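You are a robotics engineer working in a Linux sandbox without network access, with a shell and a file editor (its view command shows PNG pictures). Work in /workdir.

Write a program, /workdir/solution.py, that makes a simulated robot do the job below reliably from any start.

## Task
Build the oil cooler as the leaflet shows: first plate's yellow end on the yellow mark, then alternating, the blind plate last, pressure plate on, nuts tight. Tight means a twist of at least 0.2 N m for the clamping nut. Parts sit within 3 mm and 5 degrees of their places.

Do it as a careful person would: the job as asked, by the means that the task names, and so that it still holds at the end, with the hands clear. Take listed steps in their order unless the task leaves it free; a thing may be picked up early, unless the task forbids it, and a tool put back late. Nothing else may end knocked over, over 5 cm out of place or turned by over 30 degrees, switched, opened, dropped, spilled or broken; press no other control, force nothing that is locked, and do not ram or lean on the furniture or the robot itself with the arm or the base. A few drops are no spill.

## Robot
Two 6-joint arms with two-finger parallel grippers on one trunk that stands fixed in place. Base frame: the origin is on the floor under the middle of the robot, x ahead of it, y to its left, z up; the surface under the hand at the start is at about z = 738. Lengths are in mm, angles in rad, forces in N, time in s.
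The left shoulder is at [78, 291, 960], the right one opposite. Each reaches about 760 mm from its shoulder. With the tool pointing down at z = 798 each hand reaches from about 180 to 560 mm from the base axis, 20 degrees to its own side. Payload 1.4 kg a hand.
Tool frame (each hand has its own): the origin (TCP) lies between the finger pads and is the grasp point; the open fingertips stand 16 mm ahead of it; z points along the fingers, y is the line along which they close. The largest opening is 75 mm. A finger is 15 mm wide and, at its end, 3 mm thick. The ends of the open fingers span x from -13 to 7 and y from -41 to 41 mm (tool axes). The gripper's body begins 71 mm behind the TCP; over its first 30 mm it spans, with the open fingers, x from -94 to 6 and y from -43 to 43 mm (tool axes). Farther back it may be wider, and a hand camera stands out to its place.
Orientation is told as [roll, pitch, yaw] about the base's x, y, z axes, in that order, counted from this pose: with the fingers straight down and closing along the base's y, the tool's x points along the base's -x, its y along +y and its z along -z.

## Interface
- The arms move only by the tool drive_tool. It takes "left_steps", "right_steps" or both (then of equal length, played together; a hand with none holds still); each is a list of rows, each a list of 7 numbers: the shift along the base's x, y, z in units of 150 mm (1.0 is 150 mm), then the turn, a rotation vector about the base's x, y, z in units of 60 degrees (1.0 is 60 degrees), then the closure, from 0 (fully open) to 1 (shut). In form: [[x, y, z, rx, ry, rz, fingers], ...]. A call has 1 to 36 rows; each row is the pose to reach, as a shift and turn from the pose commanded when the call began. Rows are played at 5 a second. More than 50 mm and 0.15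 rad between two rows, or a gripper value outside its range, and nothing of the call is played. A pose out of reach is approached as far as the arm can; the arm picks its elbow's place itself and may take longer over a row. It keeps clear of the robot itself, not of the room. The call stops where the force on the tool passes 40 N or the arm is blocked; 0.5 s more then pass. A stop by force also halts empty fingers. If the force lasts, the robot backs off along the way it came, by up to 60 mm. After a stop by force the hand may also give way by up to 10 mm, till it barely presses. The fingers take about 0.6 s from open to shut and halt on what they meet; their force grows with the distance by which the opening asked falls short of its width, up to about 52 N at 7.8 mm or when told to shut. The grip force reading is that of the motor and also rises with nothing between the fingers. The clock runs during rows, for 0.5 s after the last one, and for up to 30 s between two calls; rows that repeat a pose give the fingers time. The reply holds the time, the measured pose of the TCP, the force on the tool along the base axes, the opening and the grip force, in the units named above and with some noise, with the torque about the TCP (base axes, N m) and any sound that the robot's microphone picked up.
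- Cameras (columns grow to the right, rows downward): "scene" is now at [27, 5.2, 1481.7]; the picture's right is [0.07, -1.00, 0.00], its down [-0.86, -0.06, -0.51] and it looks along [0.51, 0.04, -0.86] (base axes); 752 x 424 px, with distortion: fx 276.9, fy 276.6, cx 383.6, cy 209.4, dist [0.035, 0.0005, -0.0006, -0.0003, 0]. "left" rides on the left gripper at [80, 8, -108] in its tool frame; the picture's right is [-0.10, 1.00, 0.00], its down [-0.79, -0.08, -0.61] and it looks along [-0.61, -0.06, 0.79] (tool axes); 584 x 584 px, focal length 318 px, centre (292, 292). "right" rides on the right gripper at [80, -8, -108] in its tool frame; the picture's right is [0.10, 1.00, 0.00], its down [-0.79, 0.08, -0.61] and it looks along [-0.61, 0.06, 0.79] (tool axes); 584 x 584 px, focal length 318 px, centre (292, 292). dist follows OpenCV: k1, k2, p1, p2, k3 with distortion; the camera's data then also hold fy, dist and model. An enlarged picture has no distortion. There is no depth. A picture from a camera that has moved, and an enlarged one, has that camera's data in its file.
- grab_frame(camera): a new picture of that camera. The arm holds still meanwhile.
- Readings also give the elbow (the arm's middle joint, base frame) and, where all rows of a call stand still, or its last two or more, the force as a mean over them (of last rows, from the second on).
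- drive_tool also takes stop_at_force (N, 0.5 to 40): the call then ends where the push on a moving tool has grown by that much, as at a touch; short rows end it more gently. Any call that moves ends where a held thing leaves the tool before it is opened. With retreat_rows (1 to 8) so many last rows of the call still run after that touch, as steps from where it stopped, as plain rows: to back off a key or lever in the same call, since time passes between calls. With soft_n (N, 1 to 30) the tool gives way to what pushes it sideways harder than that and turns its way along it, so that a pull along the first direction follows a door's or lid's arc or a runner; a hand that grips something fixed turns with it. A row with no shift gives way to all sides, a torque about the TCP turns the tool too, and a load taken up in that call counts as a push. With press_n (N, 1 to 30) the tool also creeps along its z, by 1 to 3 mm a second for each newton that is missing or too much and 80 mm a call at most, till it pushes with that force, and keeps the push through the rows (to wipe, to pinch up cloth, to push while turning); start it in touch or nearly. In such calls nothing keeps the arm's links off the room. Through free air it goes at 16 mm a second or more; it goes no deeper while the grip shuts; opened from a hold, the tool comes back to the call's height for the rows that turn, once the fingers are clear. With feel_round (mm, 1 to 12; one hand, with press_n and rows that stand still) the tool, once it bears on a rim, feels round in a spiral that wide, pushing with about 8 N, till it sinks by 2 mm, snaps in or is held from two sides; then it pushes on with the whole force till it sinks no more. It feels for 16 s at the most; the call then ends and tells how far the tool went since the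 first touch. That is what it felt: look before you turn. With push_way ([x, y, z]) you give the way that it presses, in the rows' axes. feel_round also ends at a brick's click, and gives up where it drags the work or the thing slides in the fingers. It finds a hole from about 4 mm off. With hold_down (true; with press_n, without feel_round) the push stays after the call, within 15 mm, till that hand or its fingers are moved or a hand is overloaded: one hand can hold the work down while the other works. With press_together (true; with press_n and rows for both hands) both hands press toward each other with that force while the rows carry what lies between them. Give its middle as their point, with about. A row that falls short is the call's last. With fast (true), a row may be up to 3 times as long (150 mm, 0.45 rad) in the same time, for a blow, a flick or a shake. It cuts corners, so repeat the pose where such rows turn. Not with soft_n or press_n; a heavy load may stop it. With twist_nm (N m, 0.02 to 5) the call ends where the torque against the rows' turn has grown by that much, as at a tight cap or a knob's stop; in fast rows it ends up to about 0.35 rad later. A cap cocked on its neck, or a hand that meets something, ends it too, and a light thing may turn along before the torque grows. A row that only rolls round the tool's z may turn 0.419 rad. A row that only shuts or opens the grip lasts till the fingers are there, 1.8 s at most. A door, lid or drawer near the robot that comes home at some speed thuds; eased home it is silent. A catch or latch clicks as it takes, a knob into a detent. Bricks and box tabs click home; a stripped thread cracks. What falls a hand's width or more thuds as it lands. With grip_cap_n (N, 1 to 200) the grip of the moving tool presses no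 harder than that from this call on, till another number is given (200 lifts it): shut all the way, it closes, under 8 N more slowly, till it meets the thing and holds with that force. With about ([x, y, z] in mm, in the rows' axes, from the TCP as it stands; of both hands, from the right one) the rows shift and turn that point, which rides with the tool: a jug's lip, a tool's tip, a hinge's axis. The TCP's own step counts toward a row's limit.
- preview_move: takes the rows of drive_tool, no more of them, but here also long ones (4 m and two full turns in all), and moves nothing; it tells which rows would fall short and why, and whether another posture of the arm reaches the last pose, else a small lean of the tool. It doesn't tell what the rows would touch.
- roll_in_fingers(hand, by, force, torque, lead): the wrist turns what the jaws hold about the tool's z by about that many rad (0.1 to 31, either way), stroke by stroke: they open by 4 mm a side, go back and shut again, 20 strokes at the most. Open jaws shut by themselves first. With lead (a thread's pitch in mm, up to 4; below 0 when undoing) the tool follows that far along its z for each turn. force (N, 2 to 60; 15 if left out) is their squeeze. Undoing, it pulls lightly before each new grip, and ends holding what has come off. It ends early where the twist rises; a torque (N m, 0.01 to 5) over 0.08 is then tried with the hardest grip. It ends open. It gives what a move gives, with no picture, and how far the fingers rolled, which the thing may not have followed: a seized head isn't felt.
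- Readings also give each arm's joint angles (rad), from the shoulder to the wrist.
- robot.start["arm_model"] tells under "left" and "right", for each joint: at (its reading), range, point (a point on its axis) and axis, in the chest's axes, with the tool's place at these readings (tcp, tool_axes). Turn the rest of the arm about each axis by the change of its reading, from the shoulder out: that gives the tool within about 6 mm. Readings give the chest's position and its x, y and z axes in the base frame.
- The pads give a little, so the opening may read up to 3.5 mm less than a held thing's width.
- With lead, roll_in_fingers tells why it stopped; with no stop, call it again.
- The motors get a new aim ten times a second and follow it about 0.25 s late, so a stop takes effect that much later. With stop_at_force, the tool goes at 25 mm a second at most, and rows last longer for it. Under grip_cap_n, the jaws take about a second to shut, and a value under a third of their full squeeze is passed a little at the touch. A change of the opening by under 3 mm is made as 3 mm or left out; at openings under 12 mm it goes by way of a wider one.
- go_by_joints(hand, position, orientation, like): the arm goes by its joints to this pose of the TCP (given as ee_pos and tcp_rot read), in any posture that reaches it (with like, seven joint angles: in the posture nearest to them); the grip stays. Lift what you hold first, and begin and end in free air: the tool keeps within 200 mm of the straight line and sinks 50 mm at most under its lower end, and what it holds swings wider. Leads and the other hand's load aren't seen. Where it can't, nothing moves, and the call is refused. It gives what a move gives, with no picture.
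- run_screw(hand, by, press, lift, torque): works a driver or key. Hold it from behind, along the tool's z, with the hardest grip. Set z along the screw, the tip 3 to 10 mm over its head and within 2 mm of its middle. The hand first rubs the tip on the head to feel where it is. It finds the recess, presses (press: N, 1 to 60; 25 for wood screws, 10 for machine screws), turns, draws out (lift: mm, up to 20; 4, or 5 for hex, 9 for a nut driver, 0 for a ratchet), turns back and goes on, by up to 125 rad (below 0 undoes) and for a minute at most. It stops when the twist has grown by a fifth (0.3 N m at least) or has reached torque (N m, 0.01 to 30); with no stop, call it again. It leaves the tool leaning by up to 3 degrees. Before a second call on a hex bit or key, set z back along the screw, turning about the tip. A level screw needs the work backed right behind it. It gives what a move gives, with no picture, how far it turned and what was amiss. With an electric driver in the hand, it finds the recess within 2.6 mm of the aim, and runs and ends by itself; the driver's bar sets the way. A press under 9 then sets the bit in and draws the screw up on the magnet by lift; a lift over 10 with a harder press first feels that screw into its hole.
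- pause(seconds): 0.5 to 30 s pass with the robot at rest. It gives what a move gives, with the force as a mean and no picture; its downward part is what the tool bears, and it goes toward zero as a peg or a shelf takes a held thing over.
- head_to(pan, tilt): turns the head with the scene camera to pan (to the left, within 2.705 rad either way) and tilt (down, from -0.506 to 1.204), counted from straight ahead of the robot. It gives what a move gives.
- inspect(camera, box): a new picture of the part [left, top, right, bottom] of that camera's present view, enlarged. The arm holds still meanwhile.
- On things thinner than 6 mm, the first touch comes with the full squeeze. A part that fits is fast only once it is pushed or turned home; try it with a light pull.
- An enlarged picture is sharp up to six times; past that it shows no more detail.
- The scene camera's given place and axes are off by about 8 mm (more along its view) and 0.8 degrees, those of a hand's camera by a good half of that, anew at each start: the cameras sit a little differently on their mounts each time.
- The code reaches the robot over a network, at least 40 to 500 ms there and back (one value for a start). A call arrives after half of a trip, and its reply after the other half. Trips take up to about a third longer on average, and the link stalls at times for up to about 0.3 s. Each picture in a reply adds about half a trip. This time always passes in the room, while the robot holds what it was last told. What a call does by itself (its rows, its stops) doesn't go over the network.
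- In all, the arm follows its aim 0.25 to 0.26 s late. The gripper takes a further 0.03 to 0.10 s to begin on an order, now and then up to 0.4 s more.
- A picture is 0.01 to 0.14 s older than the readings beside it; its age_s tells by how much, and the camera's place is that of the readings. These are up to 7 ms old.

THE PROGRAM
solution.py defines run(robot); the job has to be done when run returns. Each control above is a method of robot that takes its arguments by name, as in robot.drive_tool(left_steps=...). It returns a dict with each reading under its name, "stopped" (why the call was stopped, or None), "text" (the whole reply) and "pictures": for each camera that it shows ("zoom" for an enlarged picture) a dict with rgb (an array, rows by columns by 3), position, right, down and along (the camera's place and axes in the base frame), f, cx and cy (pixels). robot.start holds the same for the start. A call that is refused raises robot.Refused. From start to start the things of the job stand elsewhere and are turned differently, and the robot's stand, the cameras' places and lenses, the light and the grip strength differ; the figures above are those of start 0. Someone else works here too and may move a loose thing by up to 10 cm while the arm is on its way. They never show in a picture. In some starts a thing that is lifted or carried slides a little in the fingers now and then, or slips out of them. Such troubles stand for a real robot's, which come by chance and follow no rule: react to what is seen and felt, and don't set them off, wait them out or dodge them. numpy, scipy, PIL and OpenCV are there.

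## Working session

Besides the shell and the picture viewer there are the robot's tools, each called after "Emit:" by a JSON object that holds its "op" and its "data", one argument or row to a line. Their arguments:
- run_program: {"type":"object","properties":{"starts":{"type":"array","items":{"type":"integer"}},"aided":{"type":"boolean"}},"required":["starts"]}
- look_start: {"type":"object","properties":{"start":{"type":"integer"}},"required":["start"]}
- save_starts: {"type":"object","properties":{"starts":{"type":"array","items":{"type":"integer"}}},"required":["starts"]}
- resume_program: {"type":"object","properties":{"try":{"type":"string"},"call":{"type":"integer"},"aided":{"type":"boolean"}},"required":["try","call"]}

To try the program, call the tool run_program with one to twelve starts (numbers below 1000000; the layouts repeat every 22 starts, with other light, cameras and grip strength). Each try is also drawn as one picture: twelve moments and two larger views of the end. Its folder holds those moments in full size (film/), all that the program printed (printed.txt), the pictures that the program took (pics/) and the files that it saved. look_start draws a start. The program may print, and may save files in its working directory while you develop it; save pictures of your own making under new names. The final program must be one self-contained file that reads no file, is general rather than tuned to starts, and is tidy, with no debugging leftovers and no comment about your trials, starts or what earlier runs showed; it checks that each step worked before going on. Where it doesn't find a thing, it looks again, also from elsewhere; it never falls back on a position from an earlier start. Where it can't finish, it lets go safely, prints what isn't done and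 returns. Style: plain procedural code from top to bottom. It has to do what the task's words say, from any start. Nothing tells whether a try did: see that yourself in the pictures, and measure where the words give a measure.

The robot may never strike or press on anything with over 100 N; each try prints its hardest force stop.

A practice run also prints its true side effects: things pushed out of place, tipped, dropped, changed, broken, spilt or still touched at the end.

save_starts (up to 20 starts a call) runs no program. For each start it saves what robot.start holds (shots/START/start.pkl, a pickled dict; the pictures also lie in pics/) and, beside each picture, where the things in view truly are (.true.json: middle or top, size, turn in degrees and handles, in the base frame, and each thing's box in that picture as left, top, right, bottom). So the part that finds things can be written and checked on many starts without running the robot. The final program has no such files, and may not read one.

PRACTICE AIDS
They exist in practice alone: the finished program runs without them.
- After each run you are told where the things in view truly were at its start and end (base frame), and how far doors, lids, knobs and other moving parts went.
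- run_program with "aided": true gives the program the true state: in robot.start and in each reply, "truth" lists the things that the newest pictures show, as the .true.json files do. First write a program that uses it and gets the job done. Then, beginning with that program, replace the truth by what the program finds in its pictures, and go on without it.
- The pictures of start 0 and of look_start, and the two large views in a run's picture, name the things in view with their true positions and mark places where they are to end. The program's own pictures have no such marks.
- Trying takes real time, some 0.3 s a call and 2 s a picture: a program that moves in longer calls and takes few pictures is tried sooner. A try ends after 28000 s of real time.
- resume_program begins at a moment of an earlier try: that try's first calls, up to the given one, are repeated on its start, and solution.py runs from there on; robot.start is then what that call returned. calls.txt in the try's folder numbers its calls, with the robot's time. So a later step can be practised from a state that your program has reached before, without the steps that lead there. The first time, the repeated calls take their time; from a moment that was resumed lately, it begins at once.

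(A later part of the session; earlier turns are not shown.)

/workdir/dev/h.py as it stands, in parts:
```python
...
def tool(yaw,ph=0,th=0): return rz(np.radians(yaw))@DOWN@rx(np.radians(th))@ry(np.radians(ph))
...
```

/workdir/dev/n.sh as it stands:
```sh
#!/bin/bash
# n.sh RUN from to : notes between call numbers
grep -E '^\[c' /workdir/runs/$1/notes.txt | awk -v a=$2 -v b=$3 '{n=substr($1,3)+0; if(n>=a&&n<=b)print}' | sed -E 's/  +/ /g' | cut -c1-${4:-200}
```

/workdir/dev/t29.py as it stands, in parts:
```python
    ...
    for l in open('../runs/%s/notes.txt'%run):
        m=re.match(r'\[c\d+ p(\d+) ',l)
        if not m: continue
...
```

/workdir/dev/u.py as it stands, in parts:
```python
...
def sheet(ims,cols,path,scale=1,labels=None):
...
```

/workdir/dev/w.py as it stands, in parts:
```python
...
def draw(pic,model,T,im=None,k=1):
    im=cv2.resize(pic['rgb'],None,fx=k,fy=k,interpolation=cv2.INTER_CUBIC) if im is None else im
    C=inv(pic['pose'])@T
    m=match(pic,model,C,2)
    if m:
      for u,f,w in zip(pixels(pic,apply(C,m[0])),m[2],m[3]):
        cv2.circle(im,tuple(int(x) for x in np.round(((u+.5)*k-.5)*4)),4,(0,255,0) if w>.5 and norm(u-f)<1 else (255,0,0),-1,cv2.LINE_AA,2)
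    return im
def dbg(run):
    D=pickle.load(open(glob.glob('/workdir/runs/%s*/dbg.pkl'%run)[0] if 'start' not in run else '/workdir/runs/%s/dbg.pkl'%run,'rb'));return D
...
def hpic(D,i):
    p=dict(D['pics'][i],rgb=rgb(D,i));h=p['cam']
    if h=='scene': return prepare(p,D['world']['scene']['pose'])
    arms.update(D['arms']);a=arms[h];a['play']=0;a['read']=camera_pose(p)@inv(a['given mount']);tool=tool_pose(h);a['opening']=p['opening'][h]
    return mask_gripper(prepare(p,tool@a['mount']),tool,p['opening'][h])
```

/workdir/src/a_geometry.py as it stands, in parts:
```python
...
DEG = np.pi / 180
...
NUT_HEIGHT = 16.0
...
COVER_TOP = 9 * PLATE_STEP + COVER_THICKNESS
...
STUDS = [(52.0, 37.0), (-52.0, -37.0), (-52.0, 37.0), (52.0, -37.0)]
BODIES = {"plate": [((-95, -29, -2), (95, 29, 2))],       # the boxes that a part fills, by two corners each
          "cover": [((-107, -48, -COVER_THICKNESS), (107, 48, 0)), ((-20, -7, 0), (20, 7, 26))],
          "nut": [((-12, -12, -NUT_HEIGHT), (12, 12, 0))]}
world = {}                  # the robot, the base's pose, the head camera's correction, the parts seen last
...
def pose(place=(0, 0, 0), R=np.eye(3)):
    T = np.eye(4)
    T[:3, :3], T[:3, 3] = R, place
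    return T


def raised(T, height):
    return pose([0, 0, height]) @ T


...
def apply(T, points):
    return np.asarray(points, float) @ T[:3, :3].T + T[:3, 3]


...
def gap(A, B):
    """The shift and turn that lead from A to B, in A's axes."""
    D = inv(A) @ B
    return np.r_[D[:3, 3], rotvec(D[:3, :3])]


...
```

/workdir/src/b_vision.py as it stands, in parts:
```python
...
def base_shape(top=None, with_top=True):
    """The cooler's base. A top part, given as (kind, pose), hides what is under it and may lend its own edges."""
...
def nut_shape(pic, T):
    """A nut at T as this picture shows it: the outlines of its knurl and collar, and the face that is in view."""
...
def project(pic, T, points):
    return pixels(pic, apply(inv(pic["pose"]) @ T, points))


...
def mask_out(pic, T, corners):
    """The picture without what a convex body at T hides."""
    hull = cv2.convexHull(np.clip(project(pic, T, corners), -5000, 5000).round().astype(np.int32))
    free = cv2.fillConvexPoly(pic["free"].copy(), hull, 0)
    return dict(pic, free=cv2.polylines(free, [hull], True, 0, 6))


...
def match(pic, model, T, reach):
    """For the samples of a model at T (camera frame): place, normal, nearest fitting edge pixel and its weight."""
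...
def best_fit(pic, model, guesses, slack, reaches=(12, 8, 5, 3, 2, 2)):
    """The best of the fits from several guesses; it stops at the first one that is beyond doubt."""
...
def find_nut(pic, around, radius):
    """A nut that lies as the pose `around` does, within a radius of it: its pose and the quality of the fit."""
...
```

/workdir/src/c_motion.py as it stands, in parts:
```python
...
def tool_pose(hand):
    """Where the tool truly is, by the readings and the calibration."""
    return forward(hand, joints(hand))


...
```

View /workdir/dev/a.png

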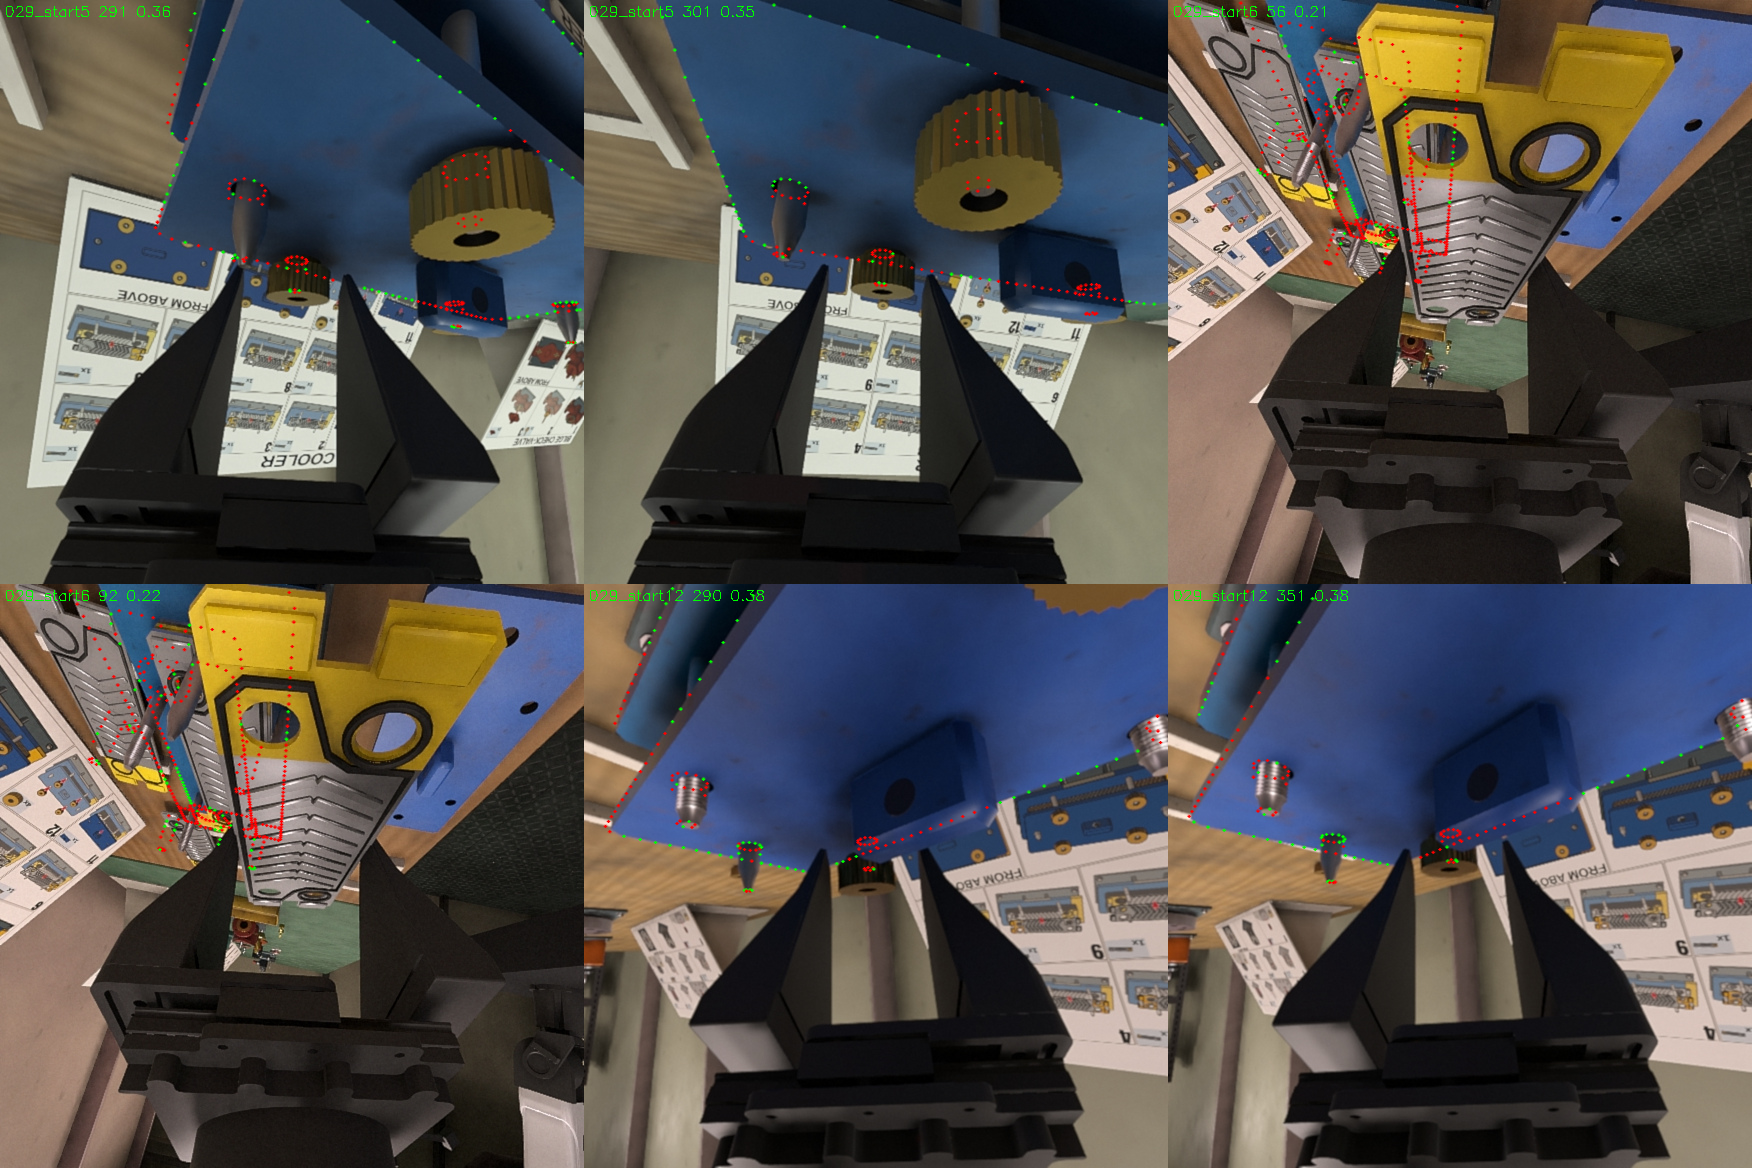

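```bash
cd /workdir/dev && cat > t34.py <<'E'
from w import *
import re
def corners(b): return list(itertools.product(*zip(*b)))
def height(pic,seat,T):
    eye,nut=apply(inv(seat),[pic['pose'][:3,3],T[:3,3]])
    ray=nut-eye; at=nut-ray*(nut[:2]@ray[:2])/(ray[:2]@ray[:2]); return at
for run in sys.argv[1:]:
    D=dbg(run);world.update(D['world']);B=world['base']
    L=open('/workdir/runs/%s/notes.txt'%run).read().split('\n')
    gaps={int(re.match(r'\[c\d+ p(\d+)',l).group(1))-1:l for l in L if ' GAP ' in l}
    bad={int(re.match(r'\[c\d+ p(\d+)',l).group(1)):l for l in L if 'TROUBLE the base' in l}
    n=0
    for t in D['trace']:
        if t['tag']!='base' or not(t['pic'] in gaps or t['pic'] in bad): continue
        n+=1
        if n>26: break
        pic=hpic(D,t['pic']);tool=tool_pose(pic['cam']);pic['pose']=t['cam']
        stud=min(STUDS,key=lambda s:norm(apply(B,[*s,55])-tool[:3,3]))
        m=mask_out(pic,B@pose([0,0,COVER_TOP]),corners(BODIES['cover'][1]))
        for s in STUDS: m=mask_out(m,B@pose([*s,COVER_TOP+NUT_HEIGHT]),corners(BODIES['nut'][0]))
        base,q=best_fit(m,t['model'],[raised(B,h) for h in (0,4,-4,8,-8)],(6,6,4,.01,.01,.02),(10,6,4,3,2,2))
        seat=base@pose([*stud,COVER_TOP+NUT_HEIGHT])
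        T,qn=max((find_nut(pic,raised(seat,h),3) for h in (0,3,6,9)),key=lambda r:r[1])
        eye=gap(seat,pic['pose'])[:3]
        print(run[4:],t['pic'],STUDS.index(stud),'el %2.0f'%(np.arctan2(eye[2],norm(eye[:2]))/DEG),'q %.2f->%.2f'%(t['q'],q),gap(B,base)[:3].round(1),'nut %.2f'%qn,height(pic,seat,T).round(1),'|',re.sub(r' +',' ',gaps.get(t['pic'],'GAP').split('GAP')[1]).replace('.00','')[:90])
E
python t34.py 029_start12 029_start5 028_start8
```

```text
start12 248 0 el 40 q 0.71->0.76 [-5.8 -3.8 -4.4] nut 0.96 [-0.3  0.2  8. ] |  [-0.51 -0.76 7.31 0.06 -0.21 0. ] 1 (((487, 118, 849), 41, 0))
start12 250 0 el 39 q 0.70->0.74 [-4.8 -3.3 -3.2] nut 0.94 [ 0.  -0.   0.8] |  [-0.99 -1.33 -0.16 -0.16 0.1 0. ] 1 (((487, 118, 842), -72, 0))
start12 290 1 el 16 q 0.38->0.59 [-3.  -0.4 -1.4] nut 0.76 [-1.3  1.2  6.8] | 
start12 320 1 el 16 q 0.52->0.57 [-4.9 -0.2 -1.8] nut 0.73 [-0.7  0.7  6.8] |  [-2.39 -1.85 6.61 0.08 -0.26 0. ] 1 (((563, 16, 849), -156, 0))
start12 322 1 el 15 q 0.37->0.56 [-3.3 -0.4 -1.4] nut 0.72 [-0.9  0.8  1.2] | 
start12 351 1 el 16 q 0.38->0.60 [ 1.7 -1.6  1.3] nut 0.78 [-3.9  3.6 -0.5] | 
start12 380 1 el 16 q 0.57->0.58 [-5.  -0.2 -1.9] nut 0.77 [-0.7  0.7  1.1] |  [-2.03 -0.55 0.99 0.19 -0.4 -0. ] 1 (((563, 16, 843), -50, 0))
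start12 389 2 el 20 q 0.41->0.90 [-5.4 -2.6 -3.1] nut 0.88 [-0.7  0.7  7.3] | 
start12 418 2 el 20 q 0.40->0.89 [-6.1 -2.3 -2.9] nut 0.93 [-0.7  0.6  7.3] | 
start12 447 2 el 20 q 0.43->0.88 [-5.8 -2.5 -2.8] nut 0.94 [-0.6  0.5  7.2] |  [-5.48 -3.42 5.11 1.18 -0.43 -0. ] 1 (((489, 14, 849), -69, 0))
start12 477 2 el 21 q 0.39->0.88 [-5.9 -2.2 -2.7] nut 0.90 [-0.6  0.5  7.3] | 
start12 506 2 el 20 q 0.41->0.90 [-5.9 -2.2 -2.8] nut 0.89 [-0.6  0.5  7.2] |  [-6.83 -3.58 4.99 1.19 -0.52 -0. ] 1 (((489, 14, 849), -69, 0))
start12 536 2 el 20 q 0.43->0.88 [-5.8 -2.5 -2.9] nut 0.95 [-0.5  0.5  7.3] |  [-7.55 -4.15 4.63 1.38 -0.49 -0. ] 1 (((489, 14, 849), -69, 0))
start12 566 2 el 21 q 0.50->0.88 [-5.6 -2.5 -2.8] nut 0.90 [-0.5  0.5  7.3] |  [-3.01 -1.96 6.15 0.47 -0.48 -0. ] 1 (((489, 14, 849), -69, 0))
start12 568 2 el 20 q 0.40->0.93 [-7.  -2.6 -2.8] nut 0.93 [-0.1  0.1  2.1] |  [-6.26 -2.75 0.55 1.46 -0.26 -0. ] 1 (((489, 14, 844), -169, 0))
start12 598 2 el 20 q 0.40->0.93 [-5.8 -2.9 -3.1] nut 0.96 [-0.2  0.2  2.1] | 
start12 627 2 el 20 q 0.41->0.92 [-6.3 -2.8 -3.1] nut 0.94 [-0.1  0.1  2. ] |  [-6.85 -2.85 0.28 1.55 -0.23 0. ] 1 (((489, 14, 844), -169, 0))
start12 657 2 el 20 q 0.39->0.91 [-6.2 -2.9 -3.2] nut 0.97 [-0.2  0.2  2.1] |  [-6.23 -2.74 0.43 1.41 -0.23 0. ] 1 (((489, 14, 844), -169, 0))
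start5 203 0 el 42 q 0.64->0.78 [-0.5 -1.7 -3.2] nut 0.94 [-0.6  0.5  9.3] |  [-1.52 -1.57 6.46 0.03 0. -0. ] 1 (((418, 262, 776), -122, 161))
start5 205 0 el 42 q 0.57->0.74 [-0.5 -2.1 -3.3] nut 0.94 [-1.   0.8  3.9] |  [-1.67 -1.48 0.84 -0.03 -0.01 0. ] 0.99 (((418, 262, 776), -122, 161))
start5 214 1 el 14 q 0.50->0.58 [ 2.5 -1.8 -0.7] nut 0.94 [-0.  -0.   7.8] |  [ 1. -1.57 7.37 0.68 0.48 -0. ] 1 (((418, 262, 776), -122, 161))
start5 216 1 el 13 q 0.46->0.65 [ 1.8 -1.1 -0.8] nut 0.96 [-0.2 -0.1  1.3] |  [ 0.79 -2.01 0.88 0.23 0.41 -0. ] 1 (((418, 262, 776), -122, 161))
start5 225 2 el 31 q 0.68->0.84 [ 2.3 -1.9 -2.4] nut 0.95 [0.5 0.3 8.7] |  [ 0.84 -0.54 8.18 0.74 0.3 0. ] 1 (((418, 262, 776), -122, 161))
start5 227 2 el 30 q 0.65->0.82 [ 1.8 -2.4 -1.1] nut 0.97 [0.6 0.3 1.6] |  [ 0.7 -0.28 1.06 0.83 0.38 -0. ] 1 (((418, 262, 776), -122, 161))
start5 277 3 el 21 q 0.43->0.58 [0.9 0.6 0.2] nut 0.89 [-1.4  1.1  8.4] |  [-1.11 -2.46 7.33 1.22 -0.7 -0. ] 1 (((568, 70, 858), -154, 0))
start5 279 3 el 20 q 0.44->0.50 [1.7 2.  0.7] nut 0.98 [-0.8  0.6  1.6] |  [ 0.24 -1.73 1.15 1.23 -0.83 0. ] 1 (((568, 70, 851), 105, 0))
start5 281 0 el 42 q 0.61->0.73 [ 0.  -0.4 -1.8] nut 0.95 [-0.3  0.3  1.1] |  [-1.82 -1.34 -1.11 0.37 0.47 -0. ] 0.88 (((494, 65, 850), -170, 0))
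start5 283 1 el 15 q 0.37->0.00 [-0.  0.  0.] nut 0.95 [ 2.1 -0.7 -0.9] |  [ 0.64 -1.65 -0.44 0.44 0.09 -0. ] 1 (((574, -34, 850), 151, 0))
start5 285 2 el 31 q 0.62->0.83 [ 0.9 -2.2 -2.2] nut 1.00 [1.2 0.5 0.9] |  [ 1.42 -0.25 0.4 0.59 0.3 0. ] 0.99 (((500, -38, 850), -96, 0))
start5 287 3 el 20 q 0.43->0.59 [ 1.1 -0.3  0.5] nut 0.95 [-0.4  0.7 -1.6] |  [-1.81 -0.71 -1.43 0.15 0.27 -0. ] 1 (((568, 70, 850), -176, 0))
start5 289 0 el 42 q 0.63->0.76 [-0.2 -0.3 -2.5] nut 0.93 [-0.5  0.5  1.4] |  [-1.68 -0.78 -0.26 0.52 0.44 0. ] 0.90 (((494, 65, 850), -170, 0))
start5 291 1 el 13 q 0.36->0.50 [ 2.  -0.2 -0.2] nut 0.97 [1.1 0.6 0.4] | 
start5 299 0 el 41 q 0.58->0.78 [ 0.1 -1.5 -1.9] nut 0.94 [-0.3  0.3  1.1] |  [-1.03 -0.54 0.15 0.5 0.26 -0. ] 0.88 (((494, 65, 850), -171, 0))
start5 301 1 el 15 q 0.35->0.62 [ 1.9 -0.6 -2. ] nut 0.98 [0.9 0.2 0.4] | 
start5 309 0 el 43 q 0.57->0.78 [ 1.  -1.5 -1.9] nut 0.94 [-0.2  0.2  1. ] |  [-1.12 -0.7 -0.11 0.43 0.52 -0. ] 0.89 (((494, 65, 850), -171, 0))
start5 311 1 el 14 q 0.33->0.45 [ 2.7 -1.3 -1.2] nut 0.98 [0.6 0.3 0.5] | 
start5 319 0 el 41 q 0.60->0.78 [ 0.  -1.4 -1.7] nut 0.92 [-0.3  0.2  1.1] |  [-1.05 -0.68 -0.03 0.45 0.25 0. ] 0.88 (((494, 65, 850), -171, 0))
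start5 321 1 el 15 q 0.33->0.61 [ 1.8 -0.3 -1.3] nut 0.93 [ 1.1 -0.   0.1] | 
start5 329 0 el 42 q 0.61->0.70 [ 0.4 -0.5 -2.2] nut 0.94 [-0.5  0.5  1.2] |  [-1.91 -1. -0.52 0.42 0.53 -0. ] 0.88 (((494, 65, 850), -172, 0))
start5 331 1 el 15 q 0.29->0.59 [ 2.3 -0.1 -1.5] nut 0.96 [ 1.1 -0.   0.2] | 
start5 339 0 el 40 q 0.52->0.73 [-1.7  0.8 -1.4] nut 0.91 [ 0.4 -0.7 -0.7] |  [-3.25 -0.6 -0.08 0.3 0.33 0. ] 0.88 (((494, 65, 850), -172, 0))
start5 341 1 el 15 q 0.28->0.60 [ 2.4 -0.  -1.5] nut 0.95 [ 1.1 -0.   0.2] | 
start5 349 0 el 42 q 0.54->0.70 [ 0.8  0.5 -2.2] nut 0.90 [-0.4  0.8  2.4] |  [-3.11 -0.63 -0.06 0.31 0.43 0. ] 0.87 (((494, 65, 850), -173, 0))
start5 351 1 el 15 q 0.29->0.65 [ 2.5  0.1 -1.3] nut 0.94 [ 1.1 -0.1  0.1] | 
start8 117 0 el 42 q 0.84->0.93 [-0.7 -0.9 -2.1] nut 0.96 [-0.6  0.4  9.4] |  [-1.35 -0.88 8.12 0.87 -0.36 -0. ] 1 (((455, 129, 843), -104, 0))
start8 119 0 el 42 q 0.81->0.93 [ 0.1 -1.3 -1.4] nut 0.96 [-0.6  0.4  2.3] |  [-1.28 -0.75 1.18 0.82 -0.32 0. ] 0.91 (((455, 129, 836), 45, 0))
start8 128 1 el 16 q 0.60->0.85 [-2.5  0.7  0.1] nut 0.83 [ 0.2 -0.1  7.6] |  [-2.18 -2.34 6.77 0.64 -0.36 -0. ] 1 (((537, 31, 843), -88, 0))
start8 130 1 el 16 q 0.60->0.84 [-2.4 -0.1 -0.1] nut 0.79 [ 0.6 -0.5  1.5] |  [-0.93 -1.02 1.09 0.75 -0.51 0. ] 1 (((537, 31, 837), -24, 0))
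start8 139 2 el 41 q 0.67->0.87 [-2.  -0.6 -0.3] nut 0.96 [ 0.2 -0.3  8.1] |  [-1.12 -0.81 7.39 0.45 -0.09 0. ] 1 (((463, 25, 843), -24, 0))
start8 141 2 el 40 q 0.63->0.89 [-1.8 -0.6  0. ] nut 0.97 [ 0.3 -0.3  1.4] |  [-0.81 -0.58 0.74 0.54 -0.23 0. ] 0.92 (((463, 25, 836), -146, 0))
start8 150 3 el 41 q 0.54->0.76 [-1.4 -0.4 -1.4] nut 0.99 [-0.3  0.2  8. ] |  [-1.09 -0.96 7.05 0.33 -0.25 0. ] 1 (((529, 135, 843), -104, 0))
start8 152 3 el 41 q 0.49->0.73 [-0.6  0.2 -0.3] nut 0.99 [ 0.1 -0.1  1.5] |  [-0.93 -1.74 -0.12 -0.1 0.1 0. ] 0.97 (((529, 135, 836), -127, 0))
start8 154 0 el 40 q 0.50->0.76 [-0.   1.5 -1.2] nut 0.92 [ 0.  -0.6 -0.9] |  [-1.29 -0.62 -1.86 -0.01 0.48 -0. ] 0.85 (((455, 129, 835), -174, 0))
start8 156 1 el 13 q 0.40->0.13 [3.1 0.  8. ] nut 0.43 [-2.9  6.1  8.8] |  [-2.15 -1.21 -0.26 -0.18 -0.49 0. ] 1 (((537, 31, 835), -85, 0))
start8 158 2 el 40 q 0.57->0.00 [ 0. -0.  0.] nut 0.92 [-0.   0.4  0.5] |  [ 0.39 -0.63 -0.37 0.06 0.21 0. ] 0.86 (((463, 25, 835), -82, 0))
start8 160 3 el 41 q 0.50->0.75 [ 0.4  0.5 -0.7] nut 0.96 [-0.6  0.9  2. ] |  [-3.18 -0.73 -0.41 -0.35 -0.55 0. ] 0.88 (((529, 135, 835), -110, 0))
start8 162 0 el 42 q 0.65->0.80 [-0.7 -0.6 -2.3] nut 0.95 [-0.5  0.4  1.8] |  [-1.45 -0.76 0.49 0.63 0.06 0. ] 0.88 (((455, 129, 835), -161, 0))
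start8 164 1 el 16 q 0.36->0.00 [ 0. -0.  0.] nut 0.79 [-0.1  0.4 -0. ] |  [-1.3 -1.27 0.02 -0.26 -0.4 0. ] 1 (((537, 31, 835), -99, 0))
start8 166 2 el 41 q 0.59->0.84 [-3.8 -0.  -1.7] nut 0.95 [ 0.5 -0.9  0.8] |  [-1. -0.77 0.65 0.77 -0.41 0. ] 0.87 (((463, 25, 835), -83, 0))
start8 168 3 el 41 q 0.45->0.72 [-0.6  0.4 -0.7] nut 0.98 [-0.3  0.3  0.8] |  [-1.63 -1.12 -0.87 -0.3 -0.22 -0. ] 0.88 (((529, 135, 835), -118, 0))
```

```bash
cd /workdir/dev && cat > t35.py <<'E'
from w import *
import re
def corners(b): return list(itertools.product(*zip(*b)))
def height(pic,seat,T):
    eye,nut=apply(inv(seat),[pic['pose'][:3,3],T[:3,3]])
    ray=nut-eye; at=nut-ray*(nut[:2]@ray[:2])/(ray[:2]@ray[:2]); return at
ims=[]
for run in sys.argv[1:]:
    D=dbg(run);world.update(D['world']);B=world['base'];last=-99;n=0
    for i,p in enumerate(D['pics']):
        if p['cam']!='scene' or i<last+25 or p['f']<1200 or not p['truth']: continue
        nuts=[t for t in p['truth'] if 'nut' in t['name'] and t['centre'][2]>B[2,3]+40]
        if not nuts: continue
        pic=hpic(D,i)
        if norm(project(pic,B,[0,0,40])-[376,212])>190: continue
        last=i;n+=1
        if n>6: break
        m=mask_out(pic,B@pose([0,0,COVER_TOP]),corners(BODIES['cover'][1]))
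        for s in STUDS: m=mask_out(m,B@pose([*s,COVER_TOP+NUT_HEIGHT]),corners(BODIES['nut'][0]))
        model=base_shape(('cover',pose([0,0,COVER_TOP])))
        base,q=best_fit(m,model,[raised(B,h) for h in (0,4,-4,8,-8)],(6,6,4,.01,.01,.02),(10,6,4,3,2,2))
        out=[];im=draw(m,model,base)
        for stud in STUDS:
            seat=base@pose([*stud,COVER_TOP+NUT_HEIGHT])
            T,qn=max((find_nut(pic,raised(seat,h),3) for h in (0,4,8)),key=lambda r:r[1])
            tr=[t for t in nuts if norm(np.array(t['centre'][:2])-seat[:2,3])<20]
            out.append('%.2f %5.1f (%s)'%(qn,height(pic,seat,T)[2],'%d %4d'%(tr[0]['centre'][2],tr[0]['yaw']) if tr else '  none  '))
            im=draw(pic,nut_shape(pic,T),T,im)
        if n==1: ims.append(im)
        print(run[4:],i,'q %.2f'%q,gap(B,base)[:3].round(1),' | '.join(out))
sheet(ims,2,'a.png',1.0,sys.argv[1:])
E
python t35.py 029_start12 029_start5 029_start7 029_start9 029_start10 028_start5 028_start7
```

```text
start12 257 q 0.87 [-0.  -0.8 -1.3] 0.96   1.0 (842  -72) | 0.22   5.2 (  none  ) | 0.13  -5.1 (  none  ) | 0.15   4.9 (  none  )
start12 294 q 0.92 [-0.  -0.3 -0.3] 0.97   0.4 (842  -72) | 0.90   6.9 (849 -156) | 0.09  -3.1 (  none  ) | 0.13   5.4 (  none  )
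start12 326 q 0.91 [ 0.1 -0.2 -0.4] 0.97   0.5 (842  -72) | 0.91   1.1 (843  -50) | 0.08  -3.3 (  none  ) | 0.17   5.5 (  none  )
start12 355 q 0.90 [ 0.1 -0.2 -0.3] 0.97   0.5 (842  -72) | 0.91   1.2 (843  -50) | 0.11  -2.6 (  none  ) | 0.16   5.5 (  none  )
start12 393 q 0.92 [ 0.1 -0.3 -0.3] 0.97   0.5 (842  -72) | 0.91   1.1 (843  -50) | 1.00   7.0 (849  -69) | 0.18   5.4 (  none  )
start12 422 q 0.92 [ 0.1 -0.2 -0.3] 0.97   0.5 (842  -72) | 0.93   1.1 (843  -50) | 1.00   7.0 (849  -69) | 0.16   5.2 (  none  )
start5 234 q 0.66 [-0.3  0.2 -1.1] 0.99   3.0 (852   44) | 0.93   1.8 (851   55) | 0.97   1.6 (851  127) | 0.20   9.7 (  none  )
start5 264 q 0.65 [-0.3  0.1 -1.1] 0.99   3.0 (852   44) | 0.92   1.8 (851   55) | 0.97   1.6 (851  127) | 0.21   9.5 (  none  )
start5 295 q 0.85 [-1.  -0.7 -1.5] 0.98   0.7 (850 -170) | 0.92   0.3 (850  134) | 0.99   0.4 (850  -96) | 0.95   0.5 (850 -176)
start5 325 q 0.85 [-1.  -0.7 -1.5] 0.99   0.7 (850 -171) | 0.93   0.3 (850  133) | 1.00   0.4 (850  -96) | 0.96   0.5 (850 -175)
start5 355 q 0.85 [-1.  -0.8 -1.6] 0.99   0.7 (850 -173) | 0.93   0.3 (850  131) | 1.00   0.4 (850  -96) | 0.94   0.5 (850 -175)
start5 385 q 0.85 [-1.  -0.8 -1.5] 0.99   0.6 (850 -174) | 0.92   0.3 (850  129) | 0.99   0.4 (850  -96) | 0.95   0.5 (850 -175)
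start7 209 q 0.88 [ 0.5 -0.4 -1.3] 0.97   1.4 (836   43) | 0.92   1.4 (836 -169) | 0.15  -4.7 (  none  ) | 0.15  10.3 (  none  )
start7 239 q 0.87 [ 0.5 -0.5 -1.3] 0.97   1.3 (836   43) | 0.92   1.3 (836 -169) | 0.15  -4.7 (  none  ) | 0.17  10.2 (  none  )
start7 270 q 0.87 [ 0.5 -0.5 -1.3] 0.96   1.4 (836   43) | 0.92   1.4 (836 -169) | 0.13  -4.7 (  none  ) | 0.18  10.5 (  none  )
start7 302 q 0.87 [ 0.5 -0.5 -1.3] 0.97   1.3 (836   43) | 0.92   1.3 (836 -169) | 0.14  -4.7 (  none  ) | 0.19  10.6 (  none  )
start7 333 q 0.88 [ 0.5 -0.4 -1.2] 0.99   1.3 (836   43) | 0.91   1.4 (836 -169) | 0.15  -4.7 (  none  ) | 0.19  10.5 (  none  )
start7 364 q 0.88 [ 0.5 -0.5 -1.3] 0.97   1.3 (836   43) | 0.92   1.4 (836 -169) | 0.15  -4.6 (  none  ) | 0.15  10.2 (  none  )
start9 200 q 0.87 [ 0.7 -0.3 -0.3] 0.98  -0.0 (845   21) | 0.96   0.2 (846  130) | 0.97   0.9 (846  -58) | 0.17   9.5 (  none  )
start10 189 q 0.81 [-0.2 -1.  -1.5] 0.96   1.4 (840  175) | 0.96   0.5 (840 -160) | 0.97   1.5 (841  133) | 0.11   5.2 (  none  )
```

View /workdir/dev/a.png

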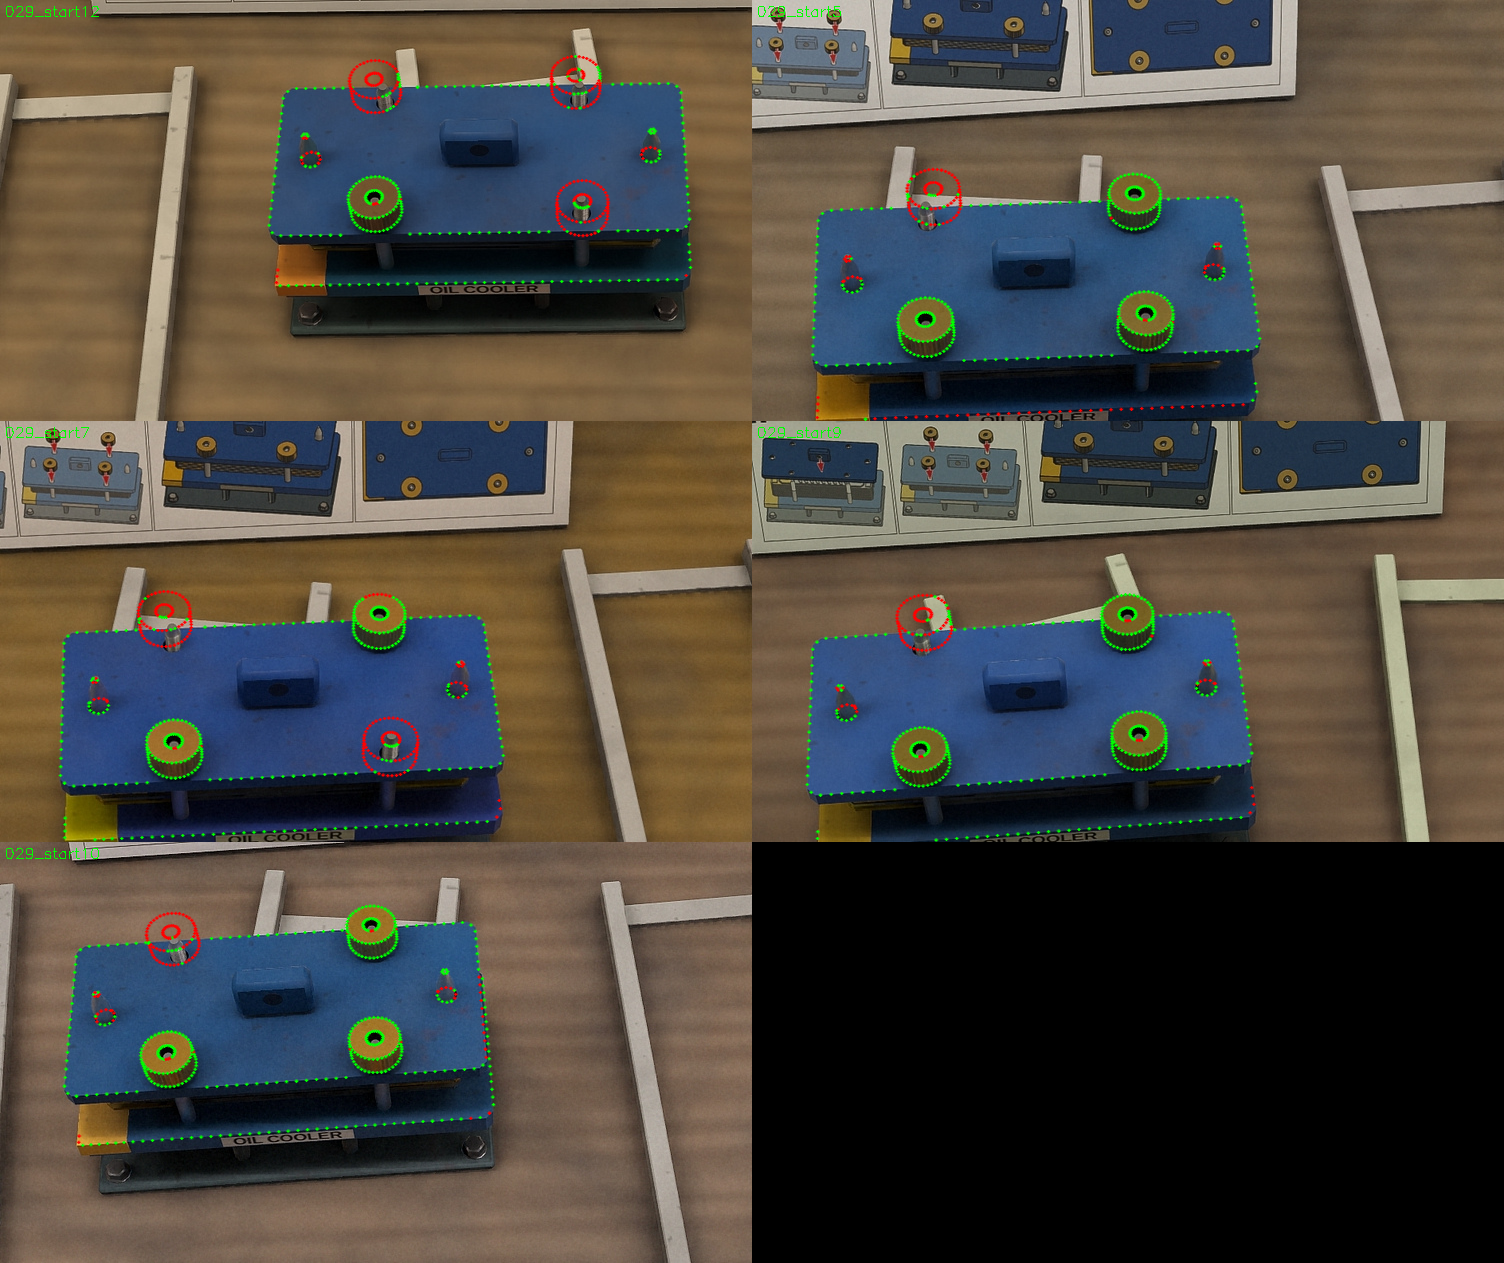

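```bash
cd /workdir/dev && cat > t36.py <<'E'
import re,glob,sys,numpy as np
for d in sorted(sum([glob.glob('/workdir/runs/%s_*'%r) for r in sys.argv[1:]],[])):
    try: L=open(d+'/notes.txt').read().split('\n')
    except: continue
    out={'nut at':[], 'held':[], 'SEATED?':[]}
    for a,b in zip(L,L[1:]):
        m=re.match(r'\[c\d+ p(\d+) \d+s\] base \[(.*)\] ([\d.]+)',a)
        if m:
            v=np.array(m.group(2).split(),float);q=float(m.group(3))
            for k in out:
                if '] '+k in b: out[k].append((q-0.3-0.03*np.linalg.norm(v[:3]),q,int(m.group(1))))
    print(d[14:].ljust(12),' | '.join('%s: '%k+' '.join('%.2f(%.2f p%d)'%x for x in sorted(v)[:2]) for k,v in out.items()))
E
python t36.py 025 026 027 028 029
```

```text
025_start2   nut at: 0.28(0.67 p145) 0.33(0.73 p147) | held: 0.30(0.68 p101) 0.31(0.71 p126) | SEATED?: 0.47(0.77 p80) 0.47(0.78 p69)
025_start7   nut at: 0.47(0.83 p117) 0.48(0.84 p119) | held: 0.36(0.74 p91) 0.40(0.79 p44) | SEATED?: 0.45(0.77 p94) 0.48(0.80 p65)
026_start3   nut at:  | held:  | SEATED?: 
026_start5   nut at:  | held:  | SEATED?: 
026_start7   nut at:  | held:  | SEATED?: 
026_start8   nut at:  | held:  | SEATED?: 
027_start3   nut at: 0.19(0.59 p200) 0.20(0.60 p202) | held: 0.39(0.79 p114) 0.42(0.80 p56) | SEATED?: 0.47(0.80 p117) 0.53(0.85 p77)
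027_start8   nut at:  | held: 0.38(0.77 p56) 0.43(0.78 p70) | SEATED?: 0.45(0.77 p80) 0.48(0.82 p66)
028_start4   nut at: 0.23(0.59 p159) 0.28(0.63 p139) | held: 0.34(0.70 p56) 0.39(0.74 p70) | SEATED?: 0.39(0.71 p106) 0.41(0.74 p84)
028_start5   nut at:  | held: 0.34(0.75 p42) 0.34(0.70 p92) | SEATED?: 0.48(0.80 p66) 0.49(0.81 p95)
028_start7   nut at:  | held: 0.33(0.71 p122) 0.38(0.77 p89) | SEATED?: 0.48(0.80 p125) 0.49(0.81 p92)
028_start8   nut at: 0.16(0.54 p127) 0.21(0.60 p125) | held: 0.38(0.76 p88) 0.39(0.75 p106) | SEATED?: 0.43(0.79 p66) 0.47(0.79 p80)
029_start10  nut at: 0.06(0.47 p168) 0.18(0.55 p166) | held: 0.36(0.74 p100) 0.40(0.76 p118) | SEATED?: 0.48(0.81 p121) 0.49(0.82 p103)
029_start12  nut at: 0.16(0.61 p289) 0.21(0.68 p287) | held: 0.16(0.65 p137) 0.18(0.65 p140) | SEATED?: 0.08(0.51 p174) 0.43(0.81 p129)
029_start5   nut at: 0.12(0.49 p274) 0.16(0.52 p276) | held: 0.28(0.71 p110) 0.32(0.70 p92) | SEATED?: 0.39(0.78 p73) 0.40(0.75 p95)
029_start6   nut at:  | held: 0.40(0.80 p42) 0.45(0.84 p49) | SEATED?: 0.45(0.79 p45) 0.50(0.84 p52)
029_start7   nut at: 0.08(0.43 p508) 0.10(0.47 p506) | held: 0.33(0.69 p96) 0.42(0.79 p74) | SEATED?: 0.48(0.79 p99) 0.50(0.82 p45)
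029_start9   nut at: 0.10(0.47 p179) 0.15(0.52 p177) | held: 0.38(0.74 p56) 0.39(0.76 p96) | SEATED?: 0.43(0.75 p59) 0.50(0.81 p99)
```

```bash
cd /workdir/dev && ./n.sh 029_start6 110 142 220 | tail -22; cat > t33.py <<'E'
from w import *
ims=[];lab=[]
for run,I in (('029_start6',(49,56)),):
    D=dbg(run)
    for i in I:
        t=[t for t in D['trace'] if t['tag']=='base' and t['pic']==i][0]
        h=[t for t in D['trace'] if t['tag']=='held' and t['pic']==i]
        pic=hpic(D,i);pic['pose']=t['cam']
        if h: pic=mask_out(pic,h[0]['T'],list(itertools.product(*zip(*BODIES['plate'][0]))));print(gap(D['world']['base'],h[0]['T']),h[0]['tool'][:3,3])
        ims.append(draw(pic,t['model'],D['world']['base'],k=2)[:800,:900]);lab.append('%s %d %.2f'%(run,i,t['q']))
sheet(ims,2,'a.png',1.0,lab)
E
python t33.py
```

```text
[c112 p47 205s] down [0.6 1. 0.35] 71.91
[c113 p47 206s] shut 56.90 58.00
[c115 p48 209s] held plate [ 0.3 -1.33 1.03 -0.2 0.01 0.07] 0.86 56.90
[c117 p49 214s] held plate [-0.18 -0.03 -0.07 0.08 0.07 -0.04] 0.89 56.90
[c117 p49 214s] base [ 0.44 2.94 -1.06 -0.01 0.08 -0.18] 0.84
[c119 p50 217s] held plate [ 0.12 0.03 0.07 -0.06 -0.05 0.02] 0.86 56.90
[c121 p50 219s] hover [0.22 2.17 0.26] 19.22 -2.00
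[c123 p51 222s] held plate [ 0.01 -0.02 -0.02 0.02 -0.04 -0.01] 0.82 56.90
[c123 p51 222s] on pins 0.10 [-0.09 -1.46 1.07 -0.22 0.01 0.02]
[c124 p51 225s] low 6.17 [1.96 3.9 0.65]
[c128 p52 229s] base [-0.27 1.18 -0.47 0.1 0.11 -0.2 ] 0.84
[c128 p52 229s] SEATED? [ 0.47 -0.76 -0.31 0.35 0.19 -0.13] 0.85 0.52 (((533.00, 46.00, 802.00), -88.00, 0))
[c128 p52 229s] CHECKPOINT 4
[c128 p52 229s] PLAN plate [ 0. 0. 14.] [ 470.03 -201.57 757.13 0.03 -0.04 96.39] right [ 5.48 -0. 6.06 180. 31. -0. ] 
[c131 p53 236s] lying plate [ 5.95 13.7 -5.1 0.58 0.16 0.82] 0.89
[c133 p54 238s] lying plate [-0.69 -0.85 0.48 0.23 0.13 -0.09] 0.82
[c136 p54 240s] down [0.71 0.04 0.08] 22.71
[c137 p54 242s] shut 57.20 58.00
[c139 p55 245s] held plate [ 0.25 0.59 -0.39 0.79 0.07 0.03] 0.85 57.20
[c141 p56 258s] held plate [-0.01 0.06 0.03 0.07 0.07 -0.04] 0.85 57.20
[c141 p56 258s] base [-1.16 -0.43 1.2 0.16 -0.17 -0.25] 0.21
[c141 p56 258s] TROUBLE the base is not seen in its place (((533.00, 46.00, 802.00), -88.00, 0), ((532.00, 46.00, 798.00), 92.00, 0), ((531.00, 46.00, 794.00), -88.00, 0), ((620.00, 309.00, 756.00), -87.00, 0), ((388.00,
[62.95 75.86 86.55 -0.04  0.   -0.  ] [456.94  99.14 885.36]
[-59.51  73.27  89.91   0.01  -0.23  -3.13] [459.29 -34.09 887.92]
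```

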